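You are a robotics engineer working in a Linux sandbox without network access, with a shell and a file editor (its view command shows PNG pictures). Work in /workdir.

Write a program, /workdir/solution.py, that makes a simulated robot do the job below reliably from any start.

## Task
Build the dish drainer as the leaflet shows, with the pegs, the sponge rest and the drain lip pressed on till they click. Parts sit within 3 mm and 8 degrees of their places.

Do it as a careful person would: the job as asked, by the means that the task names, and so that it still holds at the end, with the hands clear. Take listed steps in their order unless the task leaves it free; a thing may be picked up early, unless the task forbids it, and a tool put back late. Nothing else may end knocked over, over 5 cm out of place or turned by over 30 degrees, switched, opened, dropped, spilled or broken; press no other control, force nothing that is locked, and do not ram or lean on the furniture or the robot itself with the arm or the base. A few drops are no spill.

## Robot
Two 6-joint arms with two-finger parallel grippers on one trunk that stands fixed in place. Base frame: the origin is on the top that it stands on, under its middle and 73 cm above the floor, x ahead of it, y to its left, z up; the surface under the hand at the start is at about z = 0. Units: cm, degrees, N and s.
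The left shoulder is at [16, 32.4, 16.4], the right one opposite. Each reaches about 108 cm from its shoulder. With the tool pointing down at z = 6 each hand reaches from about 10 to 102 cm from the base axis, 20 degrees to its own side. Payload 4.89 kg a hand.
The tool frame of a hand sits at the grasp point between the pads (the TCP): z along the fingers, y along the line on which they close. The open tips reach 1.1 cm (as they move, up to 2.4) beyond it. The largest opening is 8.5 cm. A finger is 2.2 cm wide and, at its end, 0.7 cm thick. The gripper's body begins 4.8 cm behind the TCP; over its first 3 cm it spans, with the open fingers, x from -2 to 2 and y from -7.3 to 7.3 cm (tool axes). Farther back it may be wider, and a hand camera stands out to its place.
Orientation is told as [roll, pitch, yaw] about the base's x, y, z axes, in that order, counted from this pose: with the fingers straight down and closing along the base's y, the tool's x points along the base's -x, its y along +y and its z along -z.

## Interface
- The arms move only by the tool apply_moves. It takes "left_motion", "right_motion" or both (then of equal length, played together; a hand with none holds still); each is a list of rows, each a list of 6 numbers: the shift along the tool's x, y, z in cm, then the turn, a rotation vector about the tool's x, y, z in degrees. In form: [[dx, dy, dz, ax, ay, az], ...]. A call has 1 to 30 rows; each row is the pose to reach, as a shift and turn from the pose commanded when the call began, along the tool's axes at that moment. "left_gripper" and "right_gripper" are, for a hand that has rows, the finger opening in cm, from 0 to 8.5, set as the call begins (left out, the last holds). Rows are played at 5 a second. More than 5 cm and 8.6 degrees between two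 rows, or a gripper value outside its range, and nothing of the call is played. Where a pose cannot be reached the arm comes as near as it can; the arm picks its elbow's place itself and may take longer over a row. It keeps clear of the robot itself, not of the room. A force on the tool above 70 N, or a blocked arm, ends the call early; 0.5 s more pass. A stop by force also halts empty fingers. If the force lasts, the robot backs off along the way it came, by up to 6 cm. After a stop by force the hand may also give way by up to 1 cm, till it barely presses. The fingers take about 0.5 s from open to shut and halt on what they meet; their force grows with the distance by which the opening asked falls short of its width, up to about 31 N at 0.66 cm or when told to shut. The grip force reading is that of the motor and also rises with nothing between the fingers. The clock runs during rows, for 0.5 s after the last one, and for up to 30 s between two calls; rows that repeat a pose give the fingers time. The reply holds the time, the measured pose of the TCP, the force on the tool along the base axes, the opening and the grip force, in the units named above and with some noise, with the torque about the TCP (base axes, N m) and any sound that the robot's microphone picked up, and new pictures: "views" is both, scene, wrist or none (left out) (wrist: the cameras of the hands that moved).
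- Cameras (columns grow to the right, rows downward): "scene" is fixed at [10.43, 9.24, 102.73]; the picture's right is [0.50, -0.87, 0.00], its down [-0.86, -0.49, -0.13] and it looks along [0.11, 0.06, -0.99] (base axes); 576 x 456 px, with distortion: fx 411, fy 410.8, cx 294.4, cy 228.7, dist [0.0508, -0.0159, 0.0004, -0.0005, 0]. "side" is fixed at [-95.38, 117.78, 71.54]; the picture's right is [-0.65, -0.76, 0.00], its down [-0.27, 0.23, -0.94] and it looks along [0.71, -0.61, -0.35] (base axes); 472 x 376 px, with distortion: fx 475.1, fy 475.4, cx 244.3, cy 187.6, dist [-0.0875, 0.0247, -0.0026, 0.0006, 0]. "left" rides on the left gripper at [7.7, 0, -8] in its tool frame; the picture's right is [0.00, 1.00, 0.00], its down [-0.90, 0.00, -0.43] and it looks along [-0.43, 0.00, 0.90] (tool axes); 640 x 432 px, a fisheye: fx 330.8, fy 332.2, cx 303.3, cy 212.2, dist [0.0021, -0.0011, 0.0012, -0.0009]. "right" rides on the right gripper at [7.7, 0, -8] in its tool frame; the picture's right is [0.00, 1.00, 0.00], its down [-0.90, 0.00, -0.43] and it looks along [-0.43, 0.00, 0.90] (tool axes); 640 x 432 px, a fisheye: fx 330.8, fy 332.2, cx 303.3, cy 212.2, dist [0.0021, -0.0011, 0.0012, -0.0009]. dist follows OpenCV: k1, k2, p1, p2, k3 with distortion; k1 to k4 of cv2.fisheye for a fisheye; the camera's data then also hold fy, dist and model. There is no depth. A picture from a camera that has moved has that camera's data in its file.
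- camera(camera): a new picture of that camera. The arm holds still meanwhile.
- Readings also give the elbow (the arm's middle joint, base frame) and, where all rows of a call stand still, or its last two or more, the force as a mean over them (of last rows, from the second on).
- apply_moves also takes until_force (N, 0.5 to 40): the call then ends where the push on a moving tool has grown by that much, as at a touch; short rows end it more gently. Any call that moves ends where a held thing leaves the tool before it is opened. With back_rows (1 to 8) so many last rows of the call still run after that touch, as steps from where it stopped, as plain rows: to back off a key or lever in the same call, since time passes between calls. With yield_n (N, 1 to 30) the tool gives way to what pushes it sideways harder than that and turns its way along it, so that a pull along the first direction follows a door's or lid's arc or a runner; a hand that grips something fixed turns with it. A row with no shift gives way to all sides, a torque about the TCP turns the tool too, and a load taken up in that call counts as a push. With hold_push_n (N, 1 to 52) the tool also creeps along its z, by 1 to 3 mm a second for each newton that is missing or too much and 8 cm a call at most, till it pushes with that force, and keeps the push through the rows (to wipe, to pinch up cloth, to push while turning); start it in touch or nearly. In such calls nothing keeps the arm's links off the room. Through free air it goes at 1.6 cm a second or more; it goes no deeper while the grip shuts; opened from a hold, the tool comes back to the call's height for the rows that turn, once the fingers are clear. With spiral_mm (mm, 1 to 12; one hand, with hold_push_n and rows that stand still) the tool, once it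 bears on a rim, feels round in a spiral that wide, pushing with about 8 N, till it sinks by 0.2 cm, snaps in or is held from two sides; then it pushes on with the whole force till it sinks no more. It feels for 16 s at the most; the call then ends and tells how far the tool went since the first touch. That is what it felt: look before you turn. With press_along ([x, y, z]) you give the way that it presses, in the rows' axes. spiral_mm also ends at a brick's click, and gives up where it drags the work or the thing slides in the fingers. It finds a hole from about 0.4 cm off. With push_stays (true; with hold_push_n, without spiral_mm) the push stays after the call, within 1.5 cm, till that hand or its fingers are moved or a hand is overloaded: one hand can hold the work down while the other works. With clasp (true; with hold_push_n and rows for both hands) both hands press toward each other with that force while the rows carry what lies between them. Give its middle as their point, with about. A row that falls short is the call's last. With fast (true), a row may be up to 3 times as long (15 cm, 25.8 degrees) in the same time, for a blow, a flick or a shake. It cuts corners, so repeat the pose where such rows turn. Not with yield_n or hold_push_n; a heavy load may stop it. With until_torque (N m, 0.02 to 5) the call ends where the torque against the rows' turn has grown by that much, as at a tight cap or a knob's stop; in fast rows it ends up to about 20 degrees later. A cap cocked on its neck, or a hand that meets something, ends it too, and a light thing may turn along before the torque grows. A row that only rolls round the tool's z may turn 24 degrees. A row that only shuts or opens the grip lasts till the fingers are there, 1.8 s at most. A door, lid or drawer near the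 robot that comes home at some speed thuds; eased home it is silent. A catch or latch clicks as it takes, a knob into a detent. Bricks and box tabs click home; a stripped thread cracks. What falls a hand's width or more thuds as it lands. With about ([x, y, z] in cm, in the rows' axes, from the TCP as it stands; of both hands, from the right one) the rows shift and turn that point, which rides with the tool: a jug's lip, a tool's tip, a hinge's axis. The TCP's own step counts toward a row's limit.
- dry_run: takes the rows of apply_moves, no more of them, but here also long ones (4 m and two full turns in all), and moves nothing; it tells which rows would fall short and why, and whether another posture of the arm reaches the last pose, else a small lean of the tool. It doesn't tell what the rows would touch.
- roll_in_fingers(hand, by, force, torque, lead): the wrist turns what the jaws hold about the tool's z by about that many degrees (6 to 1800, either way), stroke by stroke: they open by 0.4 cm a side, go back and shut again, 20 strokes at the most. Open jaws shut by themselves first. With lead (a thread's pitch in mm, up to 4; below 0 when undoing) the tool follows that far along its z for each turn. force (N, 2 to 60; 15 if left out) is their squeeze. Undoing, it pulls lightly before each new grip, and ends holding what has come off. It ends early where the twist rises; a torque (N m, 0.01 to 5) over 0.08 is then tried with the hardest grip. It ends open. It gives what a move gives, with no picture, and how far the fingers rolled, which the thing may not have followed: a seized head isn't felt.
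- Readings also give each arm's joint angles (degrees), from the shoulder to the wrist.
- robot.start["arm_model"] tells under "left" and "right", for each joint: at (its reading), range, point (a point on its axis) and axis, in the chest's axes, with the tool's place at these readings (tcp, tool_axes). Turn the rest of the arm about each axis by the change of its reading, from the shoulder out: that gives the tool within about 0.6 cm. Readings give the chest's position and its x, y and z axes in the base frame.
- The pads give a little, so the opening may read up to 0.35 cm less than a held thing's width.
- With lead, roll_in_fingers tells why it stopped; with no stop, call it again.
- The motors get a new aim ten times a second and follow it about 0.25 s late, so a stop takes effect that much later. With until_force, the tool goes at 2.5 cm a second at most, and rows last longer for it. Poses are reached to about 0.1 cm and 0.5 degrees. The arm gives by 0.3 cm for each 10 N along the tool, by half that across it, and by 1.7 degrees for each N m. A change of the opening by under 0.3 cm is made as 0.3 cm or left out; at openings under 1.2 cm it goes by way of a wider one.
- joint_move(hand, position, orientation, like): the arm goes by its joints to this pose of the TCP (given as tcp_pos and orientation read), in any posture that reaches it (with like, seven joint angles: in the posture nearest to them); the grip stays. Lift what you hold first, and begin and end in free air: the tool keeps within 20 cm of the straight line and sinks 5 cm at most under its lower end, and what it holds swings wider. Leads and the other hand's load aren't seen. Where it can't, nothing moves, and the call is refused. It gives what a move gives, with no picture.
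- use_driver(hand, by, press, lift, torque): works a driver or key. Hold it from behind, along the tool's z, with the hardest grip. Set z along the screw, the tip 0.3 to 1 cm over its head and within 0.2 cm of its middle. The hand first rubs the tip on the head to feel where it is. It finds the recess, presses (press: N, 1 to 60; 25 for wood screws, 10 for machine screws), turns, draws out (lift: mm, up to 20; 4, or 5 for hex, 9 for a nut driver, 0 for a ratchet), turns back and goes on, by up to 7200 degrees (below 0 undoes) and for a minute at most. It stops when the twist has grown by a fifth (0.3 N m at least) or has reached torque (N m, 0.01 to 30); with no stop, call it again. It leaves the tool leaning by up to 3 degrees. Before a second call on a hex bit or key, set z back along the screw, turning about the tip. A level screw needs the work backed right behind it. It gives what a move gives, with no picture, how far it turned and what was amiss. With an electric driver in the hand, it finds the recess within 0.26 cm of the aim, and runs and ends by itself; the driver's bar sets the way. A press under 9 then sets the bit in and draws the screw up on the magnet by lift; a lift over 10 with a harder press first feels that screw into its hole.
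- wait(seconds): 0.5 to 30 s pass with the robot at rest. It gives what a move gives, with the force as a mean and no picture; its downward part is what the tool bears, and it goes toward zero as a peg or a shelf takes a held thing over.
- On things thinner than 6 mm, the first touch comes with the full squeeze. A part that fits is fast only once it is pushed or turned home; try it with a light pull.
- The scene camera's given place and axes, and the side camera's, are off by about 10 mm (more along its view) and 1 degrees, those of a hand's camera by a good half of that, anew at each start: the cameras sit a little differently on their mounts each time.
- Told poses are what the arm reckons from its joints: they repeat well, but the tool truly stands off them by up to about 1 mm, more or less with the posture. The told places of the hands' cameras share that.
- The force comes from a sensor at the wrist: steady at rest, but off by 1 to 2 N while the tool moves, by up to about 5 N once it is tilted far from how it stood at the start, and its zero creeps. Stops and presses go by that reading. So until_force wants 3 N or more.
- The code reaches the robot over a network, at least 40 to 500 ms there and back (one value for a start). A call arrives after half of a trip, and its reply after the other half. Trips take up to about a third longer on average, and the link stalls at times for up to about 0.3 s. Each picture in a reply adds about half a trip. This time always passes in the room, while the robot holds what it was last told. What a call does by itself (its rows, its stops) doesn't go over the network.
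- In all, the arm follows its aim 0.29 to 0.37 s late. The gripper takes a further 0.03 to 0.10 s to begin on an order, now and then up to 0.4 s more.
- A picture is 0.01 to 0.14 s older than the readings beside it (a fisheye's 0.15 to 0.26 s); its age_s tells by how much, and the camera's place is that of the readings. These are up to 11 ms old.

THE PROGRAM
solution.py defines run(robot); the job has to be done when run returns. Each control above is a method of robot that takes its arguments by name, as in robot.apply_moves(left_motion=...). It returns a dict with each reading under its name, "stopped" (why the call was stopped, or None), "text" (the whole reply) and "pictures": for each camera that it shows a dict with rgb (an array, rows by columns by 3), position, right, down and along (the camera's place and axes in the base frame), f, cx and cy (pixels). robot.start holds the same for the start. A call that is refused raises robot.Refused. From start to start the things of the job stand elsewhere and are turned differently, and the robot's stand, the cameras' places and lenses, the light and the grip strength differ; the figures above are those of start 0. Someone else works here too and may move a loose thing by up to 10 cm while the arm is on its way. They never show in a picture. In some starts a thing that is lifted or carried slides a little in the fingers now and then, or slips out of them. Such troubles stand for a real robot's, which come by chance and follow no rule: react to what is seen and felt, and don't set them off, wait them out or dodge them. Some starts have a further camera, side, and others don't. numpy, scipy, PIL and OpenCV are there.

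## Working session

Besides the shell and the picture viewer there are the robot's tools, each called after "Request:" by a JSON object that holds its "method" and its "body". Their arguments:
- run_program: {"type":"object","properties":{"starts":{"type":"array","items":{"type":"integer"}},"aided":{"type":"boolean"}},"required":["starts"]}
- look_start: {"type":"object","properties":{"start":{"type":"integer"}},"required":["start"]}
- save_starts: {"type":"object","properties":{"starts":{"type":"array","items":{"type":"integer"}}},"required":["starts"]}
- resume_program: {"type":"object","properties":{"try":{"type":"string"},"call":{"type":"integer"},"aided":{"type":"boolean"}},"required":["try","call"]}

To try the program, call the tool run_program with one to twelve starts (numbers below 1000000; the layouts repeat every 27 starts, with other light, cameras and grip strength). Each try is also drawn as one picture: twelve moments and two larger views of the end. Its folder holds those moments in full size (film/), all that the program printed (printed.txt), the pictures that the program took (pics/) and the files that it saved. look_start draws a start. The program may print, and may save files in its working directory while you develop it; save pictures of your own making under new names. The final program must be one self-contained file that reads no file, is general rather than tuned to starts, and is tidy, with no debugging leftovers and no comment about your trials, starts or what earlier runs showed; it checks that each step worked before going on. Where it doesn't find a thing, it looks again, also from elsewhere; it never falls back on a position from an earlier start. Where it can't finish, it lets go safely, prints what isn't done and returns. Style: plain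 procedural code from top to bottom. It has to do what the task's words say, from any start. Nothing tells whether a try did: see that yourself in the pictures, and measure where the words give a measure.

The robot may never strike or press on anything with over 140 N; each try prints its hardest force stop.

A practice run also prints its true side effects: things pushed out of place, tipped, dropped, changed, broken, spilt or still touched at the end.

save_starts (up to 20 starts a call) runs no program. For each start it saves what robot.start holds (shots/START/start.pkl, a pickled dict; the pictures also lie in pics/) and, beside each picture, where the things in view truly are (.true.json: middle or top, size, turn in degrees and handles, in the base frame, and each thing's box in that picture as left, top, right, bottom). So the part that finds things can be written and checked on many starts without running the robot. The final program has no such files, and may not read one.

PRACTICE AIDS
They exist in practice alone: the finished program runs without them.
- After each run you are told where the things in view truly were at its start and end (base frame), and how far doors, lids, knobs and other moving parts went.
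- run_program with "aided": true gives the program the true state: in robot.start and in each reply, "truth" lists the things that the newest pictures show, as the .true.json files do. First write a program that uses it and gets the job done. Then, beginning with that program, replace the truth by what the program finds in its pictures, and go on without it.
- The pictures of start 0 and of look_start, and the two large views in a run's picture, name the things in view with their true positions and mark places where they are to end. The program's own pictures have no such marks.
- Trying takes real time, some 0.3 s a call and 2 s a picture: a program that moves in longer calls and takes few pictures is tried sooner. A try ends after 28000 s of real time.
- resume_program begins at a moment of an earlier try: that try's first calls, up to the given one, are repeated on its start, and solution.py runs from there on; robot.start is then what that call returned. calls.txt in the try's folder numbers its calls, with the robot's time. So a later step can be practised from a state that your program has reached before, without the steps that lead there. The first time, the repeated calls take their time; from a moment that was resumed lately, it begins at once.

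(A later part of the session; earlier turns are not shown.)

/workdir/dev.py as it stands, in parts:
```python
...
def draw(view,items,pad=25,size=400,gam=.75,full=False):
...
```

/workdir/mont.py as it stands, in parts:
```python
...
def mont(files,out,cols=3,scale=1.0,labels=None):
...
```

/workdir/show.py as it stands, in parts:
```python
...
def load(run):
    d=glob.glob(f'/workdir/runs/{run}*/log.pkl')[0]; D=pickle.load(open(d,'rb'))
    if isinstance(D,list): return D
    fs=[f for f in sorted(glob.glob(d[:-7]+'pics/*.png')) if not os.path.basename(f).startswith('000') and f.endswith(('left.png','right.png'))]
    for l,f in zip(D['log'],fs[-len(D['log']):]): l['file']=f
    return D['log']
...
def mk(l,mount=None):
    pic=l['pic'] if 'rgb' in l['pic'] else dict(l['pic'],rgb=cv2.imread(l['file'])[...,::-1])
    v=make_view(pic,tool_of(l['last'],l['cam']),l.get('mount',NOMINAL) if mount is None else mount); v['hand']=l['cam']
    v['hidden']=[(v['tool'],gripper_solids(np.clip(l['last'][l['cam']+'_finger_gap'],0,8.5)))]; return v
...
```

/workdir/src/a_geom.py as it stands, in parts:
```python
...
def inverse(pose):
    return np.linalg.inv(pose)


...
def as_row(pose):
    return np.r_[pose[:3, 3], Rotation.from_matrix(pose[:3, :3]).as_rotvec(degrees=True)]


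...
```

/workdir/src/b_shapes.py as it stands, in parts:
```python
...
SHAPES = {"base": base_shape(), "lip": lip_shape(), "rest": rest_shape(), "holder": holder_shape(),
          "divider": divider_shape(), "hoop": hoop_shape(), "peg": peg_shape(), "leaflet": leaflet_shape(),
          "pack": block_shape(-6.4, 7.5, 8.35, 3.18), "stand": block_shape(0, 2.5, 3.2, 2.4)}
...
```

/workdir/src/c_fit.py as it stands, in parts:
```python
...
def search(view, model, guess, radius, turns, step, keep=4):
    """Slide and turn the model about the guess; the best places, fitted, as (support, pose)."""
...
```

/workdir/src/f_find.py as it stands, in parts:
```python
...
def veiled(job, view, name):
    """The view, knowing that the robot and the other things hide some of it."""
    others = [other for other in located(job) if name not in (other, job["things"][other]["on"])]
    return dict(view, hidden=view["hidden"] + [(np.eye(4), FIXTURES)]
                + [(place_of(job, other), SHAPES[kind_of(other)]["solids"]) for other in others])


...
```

Request:
{"method": "run_program", "body": {"starts": [10,6,9,11]}}

```text
start 10: the program ran to its end; ended at 221 s after 80 calls; force stops 0; side effects: none; picture: runs/011_start10/film.png
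truly, at the start (base frame, cm): drainer base middle [25.5, -9.3, 1.5], turned -91.0 degrees; plate hoop middle [29.6, 23.9, 4.8], turned -70.0 degrees; plate hoop middle [30.8, 20.5, 4.8], turned -70.0 degrees; plate hoop middle [32.1, 17.2, 4.8], turned -70.0 degrees; plate hoop middle [33.3, 13.8, 4.8], turned -70.0 degrees; cutlery holder middle [43.2, -3.0, 4.3], turned 135.0 degrees; cutlery divider middle [36.3, -31.9, 5.4], turned -87.0 degrees; bottle peg middle [38.0, 27.1, 6.3], turned 110.0 degrees; bottle peg middle [39.3, 23.7, 6.3], turned 110.0 degrees; bottle peg middle [40.5, 20.3, 6.3], turned 110.0 degrees; bottle peg middle [41.8, 16.9, 6.3], turned 110.0 degrees; sponge rest middle [35.2, -44.7, 1.4], turned 49.0 degrees; drain lip middle [50.9, -44.1, 0.8], turned 149.0 degrees; drainer leaflet middle [60.7, -8.4, 13.3], turned -89.0 degrees; slotted block middle [36.3, -31.9, 1.2], turned -87.0 degrees; packing block middle [33.8, 19.8, 1.6], turned -70.0 degrees
truly, at the end (base frame, cm): drainer base middle [25.5, -9.2, 1.5], turned -91.0 degrees; plate hoop middle [29.6, 23.9, 4.8], turned -70.0 degrees; plate hoop middle [30.8, 20.5, 4.8], turned -70.0 degrees; plate hoop middle [32.1, 17.2, 4.8], turned -70.0 degrees; plate hoop middle [33.3, 13.8, 4.8], turned -70.0 degrees; cutlery holder middle [43.2, -3.0, 4.3], turned 135.0 degrees; cutlery divider middle [36.3, -31.9, 5.4], turned -87.0 degrees; bottle peg middle [38.0, 27.1, 6.3], turned 110.0 degrees; bottle peg middle [39.3, 23.7, 6.3], turned 110.0 degrees; bottle peg middle [40.5, 20.3, 6.3], turned 110.0 degrees; bottle peg middle [41.8, 16.9, 6.3], turned 110.0 degrees; sponge rest middle [20.8, -21.3, 3.4], turned 89.0 degrees; drain lip middle [16.4, -0.3, 2.8], turned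 -91.0 degrees; slotted block middle [36.3, -31.9, 1.2], turned -87.0 degrees; drainer leaflet middle [60.7, -8.4, 13.3], turned -89.0 degrees; packing block middle [33.8, 19.8, 1.6], turned -70.0 degrees
l
    follow(job, hand, way, gap)
    ~~~~~~^^^^^^^^^^^^^^^^^^^^^
  File "solution.py", line 1141, in g
    try: r = f(*a, **k)
             ~^^^^^^^^^
  File "solution.py", line 594, in follow
    stopped = play(job, hand, poses, gap, **options)
  File "solution.py", line 585, in play
    job["last"] = job["robot"].apply_moves(**options)
                  ~~~~~~~~~~~~~~~~~~~~~~~~^^^^^^^^^^^
  File "solution.py", line 1125, in g
    r = f(**k)
           ~~~~~~~~~~~~^^
Refused: row 1 steps farther than a row can; nothing moved

[ 19   78.4] TROUBLE None in travel no clear way for the left hand
[ 19   78.4] TROUBLE None in travel no clear way for the left hand
[ 38  130.8] TROUBLE lip in pick the grip on the lip failed
[ 80  220.6] END cpu 32

start 6: the program ran to its end; ended at 155 s after 36 calls; force stops 0; side effects: none; picture: runs/011_start6/film.png
truly, at the start (base frame, cm): drainer base middle [29.1, 2.7, 1.5], turned -13.0 degrees; plate hoop middle [24.3, 34.3, 4.8], turned -104.0 degrees; plate hoop middle [23.5, 30.8, 4.8], turned -104.0 degrees; plate hoop middle [22.6, 27.3, 4.8], turned -104.0 degrees; plate hoop middle [21.7, 23.8, 4.8], turned -104.0 degrees; cutlery holder middle [40.6, -19.9, 4.3], turned 128.0 degrees; cutlery divider middle [29.1, -20.0, 5.4], turned -112.0 degrees; bottle peg middle [33.1, 32.1, 6.3], turned 76.0 degrees; bottle peg middle [32.2, 28.6, 6.3], turned 76.0 degrees; bottle peg middle [31.3, 25.1, 6.3], turned 76.0 degrees; bottle peg middle [30.4, 21.6, 6.3], turned 76.0 degrees; sponge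 rest middle [33.7, -33.1, 1.4], turned 86.0 degrees; drain lip middle [24.7, -36.6, 0.8], turned 79.0 degrees; drainer leaflet middle [60.4, 5.9, 13.3], turned -88.0 degrees; packing block middle [25.5, 28.4, 1.6], turned -104.0 degrees; slotted block middle [29.1, -20.0, 1.2], turned -112.0 degrees
truly, at the end (base frame, cm): drainer base middle [29.1, 2.7, 1.5], turned -13.0 degrees; plate hoop middle [24.3, 34.3, 4.8], turned -104.0 degrees; plate hoop middle [23.5, 30.8, 4.8], turned -104.0 degrees; plate hoop middle [22.6, 27.3, 4.8], turned -104.0 degrees; plate hoop middle [21.7, 23.8, 4.8], turned -104.0 degrees; cutlery holder middle [40.6, -19.9, 4.3], turned 128.0 degrees; cutlery divider middle [29.1, -20.0, 5.4], turned -112.0 degrees; bottle peg middle [33.1, 32.1, 6.3], turned 76.0 degrees; bottle peg middle [32.2, 28.6, 6.3], turned 76.0 degrees; bottle peg middle [31.3, 25.1, 6.3], turned 76.0 degrees; bottle peg middle [30.4, 21.6, 6.3], turned 76.0 degrees; sponge rest middle [33.7, -33.1, 1.4], turned 86.0 degrees; drain lip middle [24.7, -36.6, 0.8], turned 79.0 degrees; slotted block middle [29.1, -20.0, 1.2], turned -112.0 degrees; packing block middle [25.5, 28.4, 1.6], turned -104.0 degrees; drainer leaflet middle [60.4, 5.9, 13.3], turned -88.0 degrees
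Traceback (most recent call last):
  File "solution.py", line 1181, in run
    try: _run(Counting(robot))
         ~~~~^^^^^^^^^^^^^^^^^
  File "solution.py", line 1106, in run
    take_stock(job)
    ~~~~~~~~~~^^^^^
  File "solution.py", line 1083, in take_stock
    calibrate_camera(job, hand)
    ~~~~~~~~~~~~~~~~^^^^^^^^^^^
  File "solution.py", line 1141, in g
    try: r = f(*a, **k)
             ~^^^^^^^^^
  File "solution.py", line 782, in calibrate_camera
    raise Trouble("the base is not where it was")
<run_path>.Trouble: the base is not where it was

[ 36  154.9] TROUBLE None in calibrate_camera the base is not where it was
[ 36  154.9] END cpu 57

start 9: the program ran to its end; ended at 148 s after 36 calls; force stops 0; side effects: none; picture: runs/011_start9/film.png
truly, at the start (base frame, cm): drainer base middle [24.3, -10.7, 1.5], turned -97.0 degrees; plate hoop middle [21.9, 29.4, 4.8], turned -104.0 degrees; plate hoop middle [21.0, 25.9, 4.8], turned -104.0 degrees; plate hoop middle [20.1, 22.4, 4.8], turned -104.0 degrees; plate hoop middle [19.3, 19.0, 4.8], turned -104.0 degrees; cutlery holder middle [41.8, -12.0, 4.3], turned 144.0 degrees; cutlery divider middle [31.3, -40.1, 5.4], turned -89.0 degrees; bottle peg middle [30.6, 27.3, 6.3], turned 76.0 degrees; bottle peg middle [29.7, 23.8, 6.3], turned 76.0 degrees; bottle peg middle [28.9, 20.3, 6.3], turned 76.0 degrees; bottle peg middle [28.0, 16.8, 6.3], turned 76.0 degrees; sponge rest middle [19.3, -34.2, 1.4], turned 93.0 degrees; drain lip middle [44.0, -39.7, 0.8], turned 62.0 degrees; drainer leaflet middle [60.1, -6.6, 13.3], turned -90.0 degrees; slotted block middle [31.3, -40.1, 1.2], turned -89.0 degrees; packing block middle [23.1, 23.6, 1.6], turned -104.0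 degrees
truly, at the end (base frame, cm): drainer base middle [24.3, -10.7, 1.5], turned -97.0 degrees; plate hoop middle [21.9, 29.4, 4.8], turned -104.0 degrees; plate hoop middle [21.0, 25.9, 4.8], turned -104.0 degrees; plate hoop middle [20.1, 22.4, 4.8], turned -104.0 degrees; plate hoop middle [19.3, 19.0, 4.8], turned -104.0 degrees; cutlery holder middle [41.8, -12.0, 4.3], turned 144.0 degrees; cutlery divider middle [31.3, -40.1, 5.4], turned -89.0 degrees; bottle peg middle [30.6, 27.3, 6.3], turned 76.0 degrees; bottle peg middle [29.7, 23.8, 6.3], turned 76.0 degrees; bottle peg middle [28.9, 20.3, 6.3], turned 76.0 degrees; bottle peg middle [28.0, 16.8, 6.3], turned 76.0 degrees; sponge rest middle [19.3, -34.2, 1.4], turned 93.0 degrees; drain lip middle [44.0, -39.7, 0.8], turned 62.0 degrees; drainer leaflet middle [60.1, -6.6, 13.3], turned -90.0 degrees; slotted block middle [31.3, -40.1, 1.2], turned -89.0 degrees; packing block middle [23.1, 23.6, 1.6], turned -104.0 degrees
Traceback (most recent call last):
  File "solution.py", line 1181, in run
    try: _run(Counting(robot))
         ~~~~^^^^^^^^^^^^^^^^^
  File "solution.py", line 1106, in run
    take_stock(job)
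    ~~~~~~~~~~^^^^^
  File "solution.py", line 1083, in take_stock
    calibrate_camera(job, hand)
    ~~~~~~~~~~~~~~~~^^^^^^^^^^^
  File "solution.py", line 1141, in g
    try: r = f(*a, **k)
             ~^^^^^^^^^
  File "solution.py", line 782, in calibrate_camera
    raise Trouble("the base is not where it was")
<run_path>.Trouble: the base is not where it was

[ 36  148.3] TROUBLE None in calibrate_camera the base is not where it was
[ 36  148.3] END cpu 59

start 11: the program ran to its end; ended at 114 s after 25 calls; force stops 0; side effects: none; picture: runs/011_start11/film.png
truly, at the start (base frame, cm): drainer base middle [25.5, -10.6, 1.5], turned -176.0 degrees; plate hoop middle [23.2, 32.2, 4.8], turned -107.0 degrees; plate hoop middle [22.1, 28.7, 4.8], turned -107.0 degrees; plate hoop middle [21.1, 25.3, 4.8], turned -107.0 degrees; plate hoop middle [20.1, 21.8, 4.8], turned -107.0 degrees; cutlery holder middle [38.0, -27.4, 4.3], turned 35.0 degrees; cutlery divider middle [43.3, -37.2, 5.4], turned -84.0 degrees; bottle peg middle [31.8, 29.6, 6.3], turned 73.0 degrees; bottle peg middle [30.8, 26.2, 6.3], turned 73.0 degrees; bottle peg middle [29.7, 22.7, 6.3], turned 73.0 degrees; bottle peg middle [28.7, 19.3, 6.3], turned 73.0 degrees; sponge rest middle [26.8, -28.4, 1.4], turned -93.0 degrees; drain lip middle [33.6, -37.1, 0.8], turned 57.0 degrees; drainer leaflet middle [58.7, -4.2, 13.3], turned -93.0 degrees; slotted block middle [43.3, -37.2, 1.2], turned -84.0 degrees
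truly, at the end (base frame, cm): drainer base middle [25.5, -10.6, 1.5], turned -176.0 degrees; plate hoop middle [23.2, 32.2, 4.8], turned -107.0 degrees; plate hoop middle [22.1, 28.7, 4.8], turned -107.0 degrees; plate hoop middle [21.1, 25.3, 4.8], turned -107.0 degrees; plate hoop middle [20.1, 21.8, 4.8], turned -107.0 degrees; cutlery holder middle [38.0, -27.4, 4.3], turned 35.0 degrees; cutlery divider middle [43.3, -37.2, 5.4], turned -84.0 degrees; bottle peg middle [31.8, 29.6, 6.3], turned 73.0 degrees; bottle peg middle [30.8, 26.2, 6.3], turned 73.0 degrees; bottle peg middle [29.7, 22.7, 6.3], turned 73.0 degrees; bottle peg middle [28.7, 19.3, 6.3], turned 73.0 degrees; sponge rest middle [26.8, -28.4, 1.4], turned -93.0 degrees; drain lip middle [33.6, -37.1, 0.8], turned 57.0 degrees; drainer leaflet middle [58.7, -4.2, 13.3], turned -93.0 degrees; slotted block middle [43.3, -37.2, 1.2], turned -84.0 degrees; packing block middle [24.1, 26.3, 1.6], turned -107.0 degrees
Traceback (most recent call last):
  File "solution.py", line 1181, in run
    try: _run(Counting(robot))
         ~~~~^^^^^^^^^^^^^^^^^
  File "solution.py", line 1106, in run
    take_stock(job)
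    ~~~~~~~~~~^^^^^
  File "solution.py", line 1083, in take_stock
    calibrate_camera(job, hand)
    ~~~~~~~~~~~~~~~~^^^^^^^^^^^
  File "solution.py", line 1141, in g
    try: r = f(*a, **k)
             ~^^^^^^^^^
  File "solution.py", line 782, in calibrate_camera
    raise Trouble("the base is not where it was")
<run_path>.Trouble: the base is not where it was

[ 25  114.0] TROUBLE None in calibrate_camera the base is not where it was
[ 25  114.0] END cpu 58
```

```bash
cd /workdir; for s in 6 9 11; do grep -E "find|mount" runs/011_start$s/full.txt | cut -c1-120; done; cut -c1-250 runs/011_start10/full.txt | tail -52
```

```text
[  7   18.8]   find base 0.72 [ 28.42   3.55   0.   -13.09   0.  ]
[  7   18.8]   find leaflet 0.83 [ 60.1    7.35   0.   -87.72   0.  ]
[  7   18.8]   find pack 0.48 [  31.01   27.72    0.   -103.48    0.  ]
[  7   18.8]   find stand 0.21 [  2.59  35.67   0.   146.18   0.  ]
[  7   18.8]   find holder 0.58 [ 40.03 -19.67   0.    38.76   0.  ]
[  7   18.8]   find rest 0.60 [ 33.55 -33.06   0.    84.58   0.  ]
[  7   18.8]   find lip 0.69 [ 24.21 -36.43   0.    78.92   0.  ]
[ 14   64.1]   find base 0.87 [ 29.82   1.77   0.   -13.08   0.  ]
[ 14   64.1]   find leaflet 0.85 [ 61.25   5.04   0.   -87.88   0.  ]
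[ 14   64.1]   find pack 0.49 [  32.43   26.11    0.   -104.2     0.  ]
[ 14   64.1]   find stand 0.64 [ 29.58 -20.91   0.    69.47   0.  ]
[ 14   64.1]   find holder 0.74 [ 41.25 -20.69   0.    37.27   0.  ]
[ 14   64.1]   find rest 0.66 [ 34.42 -34.37   0.    86.84   0.  ]
[ 14   64.1]   find lip 0.63 [ 25.23 -37.7    0.    78.39   0.  ]
[ 25  121.8]   mount left [  8.12   0.3   -8.04 -19.93 -19.41  87.98] base [ 29.11   2.66   0.   -12.6    0.  ]
[  7   18.1]   find base 0.61 [ 23.86 -11.39   0.   -97.     0.  ]
[  7   18.1]   find leaflet 0.78 [ 59.12  -6.54   0.   -89.63   0.  ]
[  7   18.1]   find pack 0.36 [  28.89   21.25    0.   -104.13    0.  ]
[  7   18.1]   find stand 0.45 [ 30.71 -39.5    0.    91.24   0.  ]
[  7   18.1]   find holder 0.50 [ 42.25 -11.91   0.    54.88   0.  ]
[  7   18.1]   find rest 0.62 [ 18.84 -33.87   0.    92.71   0.  ]
[  7   18.1]   find lip 0.63 [ 44.41 -38.87   0.    61.4    0.  ]
[ 14   62.8]   find base 0.82 [ 24.21 -11.36   0.   -96.96   0.  ]
[ 14   62.8]   find leaflet 0.87 [ 60.23  -7.59   0.   -89.93   0.  ]
[ 14   62.8]   find pack 0.47 [  29.36   21.62    0.   -103.95    0.  ]
[ 14   62.8]   find stand 0.67 [ 31.2  -41.27   0.    91.93   0.  ]
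[ 14   62.8]   find holder 0.76 [ 41.65 -13.25   0.    54.86   0.  ]
[ 14   62.8]   find rest 0.68 [ 18.98 -35.18   0.    92.84   0.  ]
[ 14   62.8]   find lip 0.65 [ 43.55 -40.18   0.    61.88   0.  ]
[ 25  118.2]   mount left [  7.63   0.14  -7.75 -20.15 -19.63  88.08] base [ 24.36 -10.69   0.   -96.75   0.  ]
[  7   17.4]   find base 0.72 [  26.48  -10.62    0.   -176.37    0.  ]
[  7   17.4]   find leaflet 0.85 [ 60.06  -4.52   0.   -92.43   0.  ]
[  7   17.4]   find pack 0.45 [  30.98   24.85    0.   -105.95    0.  ]
[  7   17.4]   find stand 0.21 [ 29.17 -29.23   0.    87.15   0.  ]
[  7   17.4]   find holder 0.57 [ 38.59 -28.08   0.    35.53   0.  ]
[  7   17.4]   find rest 0.54 [ 27.83 -28.76   0.    86.99   0.  ]
[  7   17.4]   find lip 0.70 [ 34.67 -37.42   0.    56.62   0.  ]
[ 14   60.9]   find base 0.75 [  24.35  -10.41    0.   -175.93    0.  ]
[ 14   60.9]   find leaflet 0.82 [ 57.16  -3.54   0.   -92.18   0.  ]
[ 14   60.9]   find pack 0.45 [  28.94   25.32    0.   -106.12    0.  ]
[ 14   60.9]   find stand 0.68 [ 42.3  -37.02   0.    94.81   0.  ]
[ 14   60.9]   find holder 0.77 [ 36.89 -27.16   0.    33.02   0.  ]
[ 14   60.9]   find rest 0.63 [ 25.29 -28.33   0.    87.45   0.  ]
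[ 14   60.9]   find lip 0.42 [ 32.56 -36.72   0.    57.15   0.  ]
[  7   18.1]   find base 0.86 [ 25.14  -9.27   0.   -91.23   0.  ]
[  7   18.1]   find leaflet 0.86 [ 60.66  -8.75   0.   -88.61   0.  ]
[  7   18.1]   find pack 0.63 [ 39.45  22.09   0.   -69.46   0.  ]
[  7   18.1]   find stand 0.63 [ 35.91 -32.01   0.    92.1    0.  ]
[  7   18.1]   find holder 0.61 [43.01 -2.83  0.   44.64  0.  ]
[  7   18.1]   find rest 0.68 [ 35.04 -44.89   0.    48.56   0.  ]
[  7   18.1]   find lip 0.66 [ 50.72 -44.18   0.   150.13   0.  ]
[ 17   68.8]   mount right [  7.36   0.03  -7.77 -20.1  -19.94  88.13] base [ 25.38  -9.29   0.   -91.1    0.  ]
[ 19   78.4] TROUBLE None in travel no clear way for the left hand
[ 19   78.4] TROUBLE None in travel no clear way for the left hand
[ 30  108.2]   mount left [  7.98  -0.24  -8.34 -20.21 -20.2   88.88] base [ 25.34  -9.16   0.   -91.09   0.  ]
[ 30  108.2]   locate pack True [ 39.82  22.1    0.   -69.66   0.  ] moved [ 0.12  0.34 -0.2 ] sup 0.73 614
[ 30  108.2]   locate stand True [ 36.25 -31.86   0.    93.13   0.  ] moved [ 0.14 -0.35  1.03] sup 0.74 104
[ 30  108.2]   locate holder True [43.12 -3.    0.   44.66  0.  ] moved [-0.04 -0.21  0.02] sup 0.66 187
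[ 30  108.2]   locate rest True [ 35.39 -44.8    0.    48.87   0.  ] moved [ 0.3  -0.2   0.31] sup 0.56 124
[ 30  108.2]   locate lip True [ 50.85 -44.08   0.   150.13   0.  ] moved [-0.06 -0.15 -0.01] sup 0.75 172
[ 30  108.2] ===== lip cpu 30
[ 31  114.5]   pick lip right lean 0 w 5.4 cost 3.6
[ 33  121.5]   locate lip True [ 50.81 -44.02   0.   149.4    0.  ] moved [ 0.07 -0.03 -0.73] sup 0.83 154
[ 35  123.0]     r {'until_force': 6} p [50.04, -45.29, 2.42] F [0.0, 0.29, 0.33] gap 6.92 |   
[ 36  125.3]     r {'right_gripper': 0.0} p [50.04, -45.29, 2.43] F [-0.05, 0.28, 0.82] gap 0.0 |   
[ 38  130.8] TROUBLE lip in pick the grip on the lip failed
[ 45  148.1]   find lip 0.65 [ 56.4  -41.29   0.   129.97   0.  ]
[ 45  148.1] ===== lip cpu 31
[ 45  148.1]   pick lip right lean 0 w 5.4 cost 3.7
[ 47  154.6]   locate lip True [ 56.49 -41.25   0.   129.31   0.  ] moved [-0.03 -0.09 -0.66] sup 0.84 153
[ 49  156.1]     r {'until_force': 6} p [55.27, -42.27, 2.5] F [0.14, 0.36, 0.24] gap 6.92 |   
[ 50  158.5]     r {'right_gripper': 0.0} p [55.27, -42.27, 2.51] F [0.1, 0.52, 0.1] gap 5.4 |   
[ 53  167.7]   held (array([-0.13,  0.02,  0.02,  0.16,  4.89,  0.08]), 'tip', array([0.09, 0.01, 0.15]), 'sup 0.82 145')
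[ 53  167.7]   locate base True [ 25.39  -9.34   0.   -90.94   0.  ] moved [0.18 0.05 0.15] sup 0.75 89
[ 55  170.2]   held (array([ 0.01,  0.  , -0.01,  0.09,  0.02,  0.04]), 'tip', array([ 0.01, -0.  , -0.01]), 'sup 0.82 145')
[ 55  170.2]   locate base True [ 25.41  -9.37   0.   -91.15   0.  ] moved [ 0.03  0.02 -0.21] sup 0.72 88
[ 57  171.5]     r {'until_force': 4} p [18.13, -0.52, 4.77] F [-1.1, 0.3, 3.5] gap 5.4 | stopped in row 3 (right hand): the force on the tool changed by as much as was asked; the commanded pose now lies on the row's line, as far along as the tool go
[ 58  173.0]     r {'hold_push_n': 28} p [18.08, -0.47, 4.59] F [-4.31, -4.3, 23.82] gap 5.4 |  heard snap 
[ 61  180.4] ===== rest cpu 32
[ 61  180.4]   pick rest right lean 0 w 5.6 cost 3.3
[ 64  190.4]   locate rest True [ 35.19 -44.64   0.    49.63   0.  ] moved [-0.01  0.26  0.76] sup 0.75 124
[ 66  191.9]     r {'until_force': 6} p [35.2, -44.63, 2.99] F [-0.21, 0.1, 0.39] gap 7.24 |   
[ 67  194.3]     r {'right_gripper': 0.0} p [35.22, -44.64, 3.04] F [-0.21, 0.46, 2.58] gap 5.64 |   
[ 70  202.0]   held (array([-0.08,  0.03,  0.09, -1.25, -0.43,  0.35]), 'tip', array([-0.1 ,  0.09,  0.09]), 'sup 0.53 124')
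[ 70  202.0]   locate base True [ 25.39  -9.26   0.   -91.12   0.  ] moved [-0.11 -0.02  0.03] sup 0.88 127
[ 72  204.5]   held (array([-0.  ,  0.  ,  0.  ,  0.03, -0.05, -0.03]), 'tip', array([-0.,  0.,  0.]), 'sup 0.54 124')
[ 72  204.5]   locate base True [ 25.4   -9.24   0.   -91.11   0.  ] moved [-0.02  0.01  0.01] sup 0.86 127
[ 74  205.8]     r {'until_force': 4} p [20.64, -21.45, 5.71] F [-0.1, 0.3, -1.0] gap 5.64 | stopped in row 2 (right hand): the force on the tool changed by as much as was asked; the commanded pose now lies on the row's line, as far along as the tool
[ 75  207.2]     r {'hold_push_n': 28, 'spiral_mm': 3} p [20.7, -21.28, 5.03] F [-1.19, -0.06, 8.05] gap 5.64 | stopped in row 3 (right hand): it sank and bears again, or is held from two sides; the commanded pose is now the measured one heard snap 
[ 76  213.1]     r {'hold_push_n': 28} p [20.7, -21.28, 5.01] F [-7.15, -4.89, 24.88] gap 5.64 |   
[ 79  220.6] ===== holder cpu 32
[ 80  220.6] END cpu 32
```

```bash
cd /workdir && cat > t6.py <<'E'
from show import *
ims=[]
for s in (6,9,11):
    L=load(f'011_start{s}')
    for l in L:
        if 'calib' not in l['tag']: continue
        v=mk(l); job=l['state']; b=job['things']['base']['pose']; vv=veiled(job,v,'base')
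        out=[]
        for rad,st in ((2,.25),(3,.25),(4,.3)):
            f,p=search(vv,SHAPES['base'],b,rad,np.arange(-3,4),st,keep=1)[0]; out.append((round(f,2),as_row(inverse(b)@p)[[0,1,5]]))
        print(s,l['call'],l['cam'],*out)
        if l['cam']=='right' and len(ims)<12: ims.append(draw(vv,[(SHAPES['base'],p)],size=300,full=True))
mont(ims,'v/a.png',4)
E
python t6.py
```

```text
6 17 left (np.float32(0.89), array([-1.711,  0.782, -0.02 ])) (np.float32(0.89), array([-1.711,  0.782, -0.02 ])) (np.float32(0.89), array([-1.711,  0.782, -0.016]))
6 19 left (np.float32(0.83), array([-1.36 , -0.188,  0.099])) (np.float32(0.83), array([-1.36 , -0.188,  0.099])) (np.float32(0.83), array([-1.361, -0.187,  0.102]))
6 21 left (np.float32(0.95), array([-1.285,  0.031,  0.068])) (np.float32(0.95), array([-1.285,  0.031,  0.068])) (np.float32(0.95), array([-1.285,  0.031,  0.068]))
6 23 left (np.float32(0.92), array([-0.299,  0.012, -0.004])) (np.float32(0.92), array([-0.299,  0.012, -0.004])) (np.float32(0.92), array([-0.299,  0.012, -0.005]))
6 25 left (np.float32(0.94), array([-0.049,  0.964,  0.181])) (np.float32(0.94), array([-0.049,  0.964,  0.181])) (np.float32(0.94), array([-0.049,  0.964,  0.184]))
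6 28 right (np.float32(0.29), array([0.068, 0.385, 0.407])) (np.float32(0.29), array([0.068, 0.385, 0.407])) (np.float32(0.31), array([-0.035,  0.45 ,  0.056]))
6 30 right (np.float32(0.44), array([-0.651,  0.349,  0.11 ])) (np.float32(0.44), array([-0.651,  0.349,  0.11 ])) (np.float32(0.44), array([-0.664,  0.361,  0.102]))
6 32 right (np.float32(0.33), array([-0.403,  0.151, -0.96 ])) (np.float32(0.33), array([-0.403,  0.151, -0.96 ])) (np.float32(0.32), array([-0.294,  0.281, -0.255]))
6 34 right (np.float32(0.43), array([-0.703, -0.512, -0.07 ])) (np.float32(0.43), array([-0.703, -0.512, -0.07 ])) (np.float32(0.31), array([-0.644, -0.354,  0.685]))
6 36 right (np.float32(0.39), array([-0.139, -0.585, -0.476])) (np.float32(0.39), array([-0.139, -0.585, -0.476])) (np.float32(0.46), array([-0.129, -0.255,  0.247]))
9 17 left (np.float32(0.45), array([-1.081, -0.03 ,  0.076])) (np.float32(0.45), array([-1.081, -0.03 ,  0.076])) (np.float32(0.45), array([-1.085, -0.03 ,  0.08 ]))
9 19 left (np.float32(0.87), array([-0.602, -0.226, -0.062])) (np.float32(0.87), array([-0.602, -0.226, -0.062])) (np.float32(0.86), array([-0.602, -0.224, -0.049]))
9 21 left (np.float32(0.46), array([-0.759, -0.297,  0.04 ])) (np.float32(0.46), array([-0.759, -0.297,  0.04 ])) (np.float32(0.46), array([-0.758, -0.3  ,  0.037]))
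9 23 left (np.float32(0.66), array([-0.559, -0.057, -0.276])) (np.float32(0.66), array([-0.559, -0.057, -0.276])) (np.float32(0.66), array([-0.561, -0.057, -0.275]))
9 25 left (np.float32(0.59), array([-0.513,  0.343,  0.155])) (np.float32(0.59), array([-0.513,  0.343,  0.155])) (np.float32(0.57), array([-0.513,  0.34 ,  0.155]))
9 28 right (np.float32(0.25), array([-1.145,  0.211, -0.02 ])) (np.float32(0.25), array([-1.145,  0.211, -0.02 ])) (np.float32(0.25), array([-1.148,  0.212, -0.019]))
9 30 right (np.float32(0.26), array([ 0.247, -0.354,  0.764])) (np.float32(0.26), array([ 0.247, -0.354,  0.764])) (np.float32(0.28), array([ 0.148, -0.483, -0.109]))
9 32 right (np.float32(0.19), array([-0.872, -0.787, -2.335])) (np.float32(0.19), array([-0.872, -0.787, -2.335])) (np.float32(0.2), array([-0.859, -0.767, -2.336]))
9 34 right (np.float32(0.16), array([-0.055,  0.849, -1.933])) (np.float32(0.16), array([-0.055,  0.849, -1.933])) (np.float32(0.17), array([-0.299,  0.465,  2.208]))
9 36 right (np.float32(0.24), array([-0.548, -0.323,  0.095])) (np.float32(0.24), array([-0.548, -0.323,  0.095])) (np.float32(0.23), array([-0.546, -0.323,  0.095]))
11 17 left (np.float32(0.32), array([-1.824,  0.324, -0.593])) (np.float32(0.28), array([-1.938,  0.311, -0.644])) (np.float32(0.26), array([-1.918,  0.309, -0.675]))
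11 19 left (np.float32(0.26), array([-2.002, -0.315, -0.767])) (np.float32(0.26), array([-2.002, -0.315, -0.767])) (np.float32(0.21), array([-1.783, -0.708,  1.27 ]))
11 21 left (np.float32(0.27), array([-1.126, -0.683, -1.569])) (np.float32(0.27), array([-1.126, -0.683, -1.569])) (np.float32(0.27), array([-1.137, -0.702, -1.208]))
11 23 left (np.float32(0.37), array([-1.145, -0.746, -0.143])) (np.float32(0.37), array([-1.145, -0.746, -0.143])) (np.float32(0.37), array([-1.145, -0.745, -0.159]))
11 25 left (np.float32(0.32), array([-0.382,  0.757, -0.061])) (np.float32(0.32), array([-0.382,  0.757, -0.061])) (np.float32(0.27), array([-0.273,  0.243, -1.678]))
```

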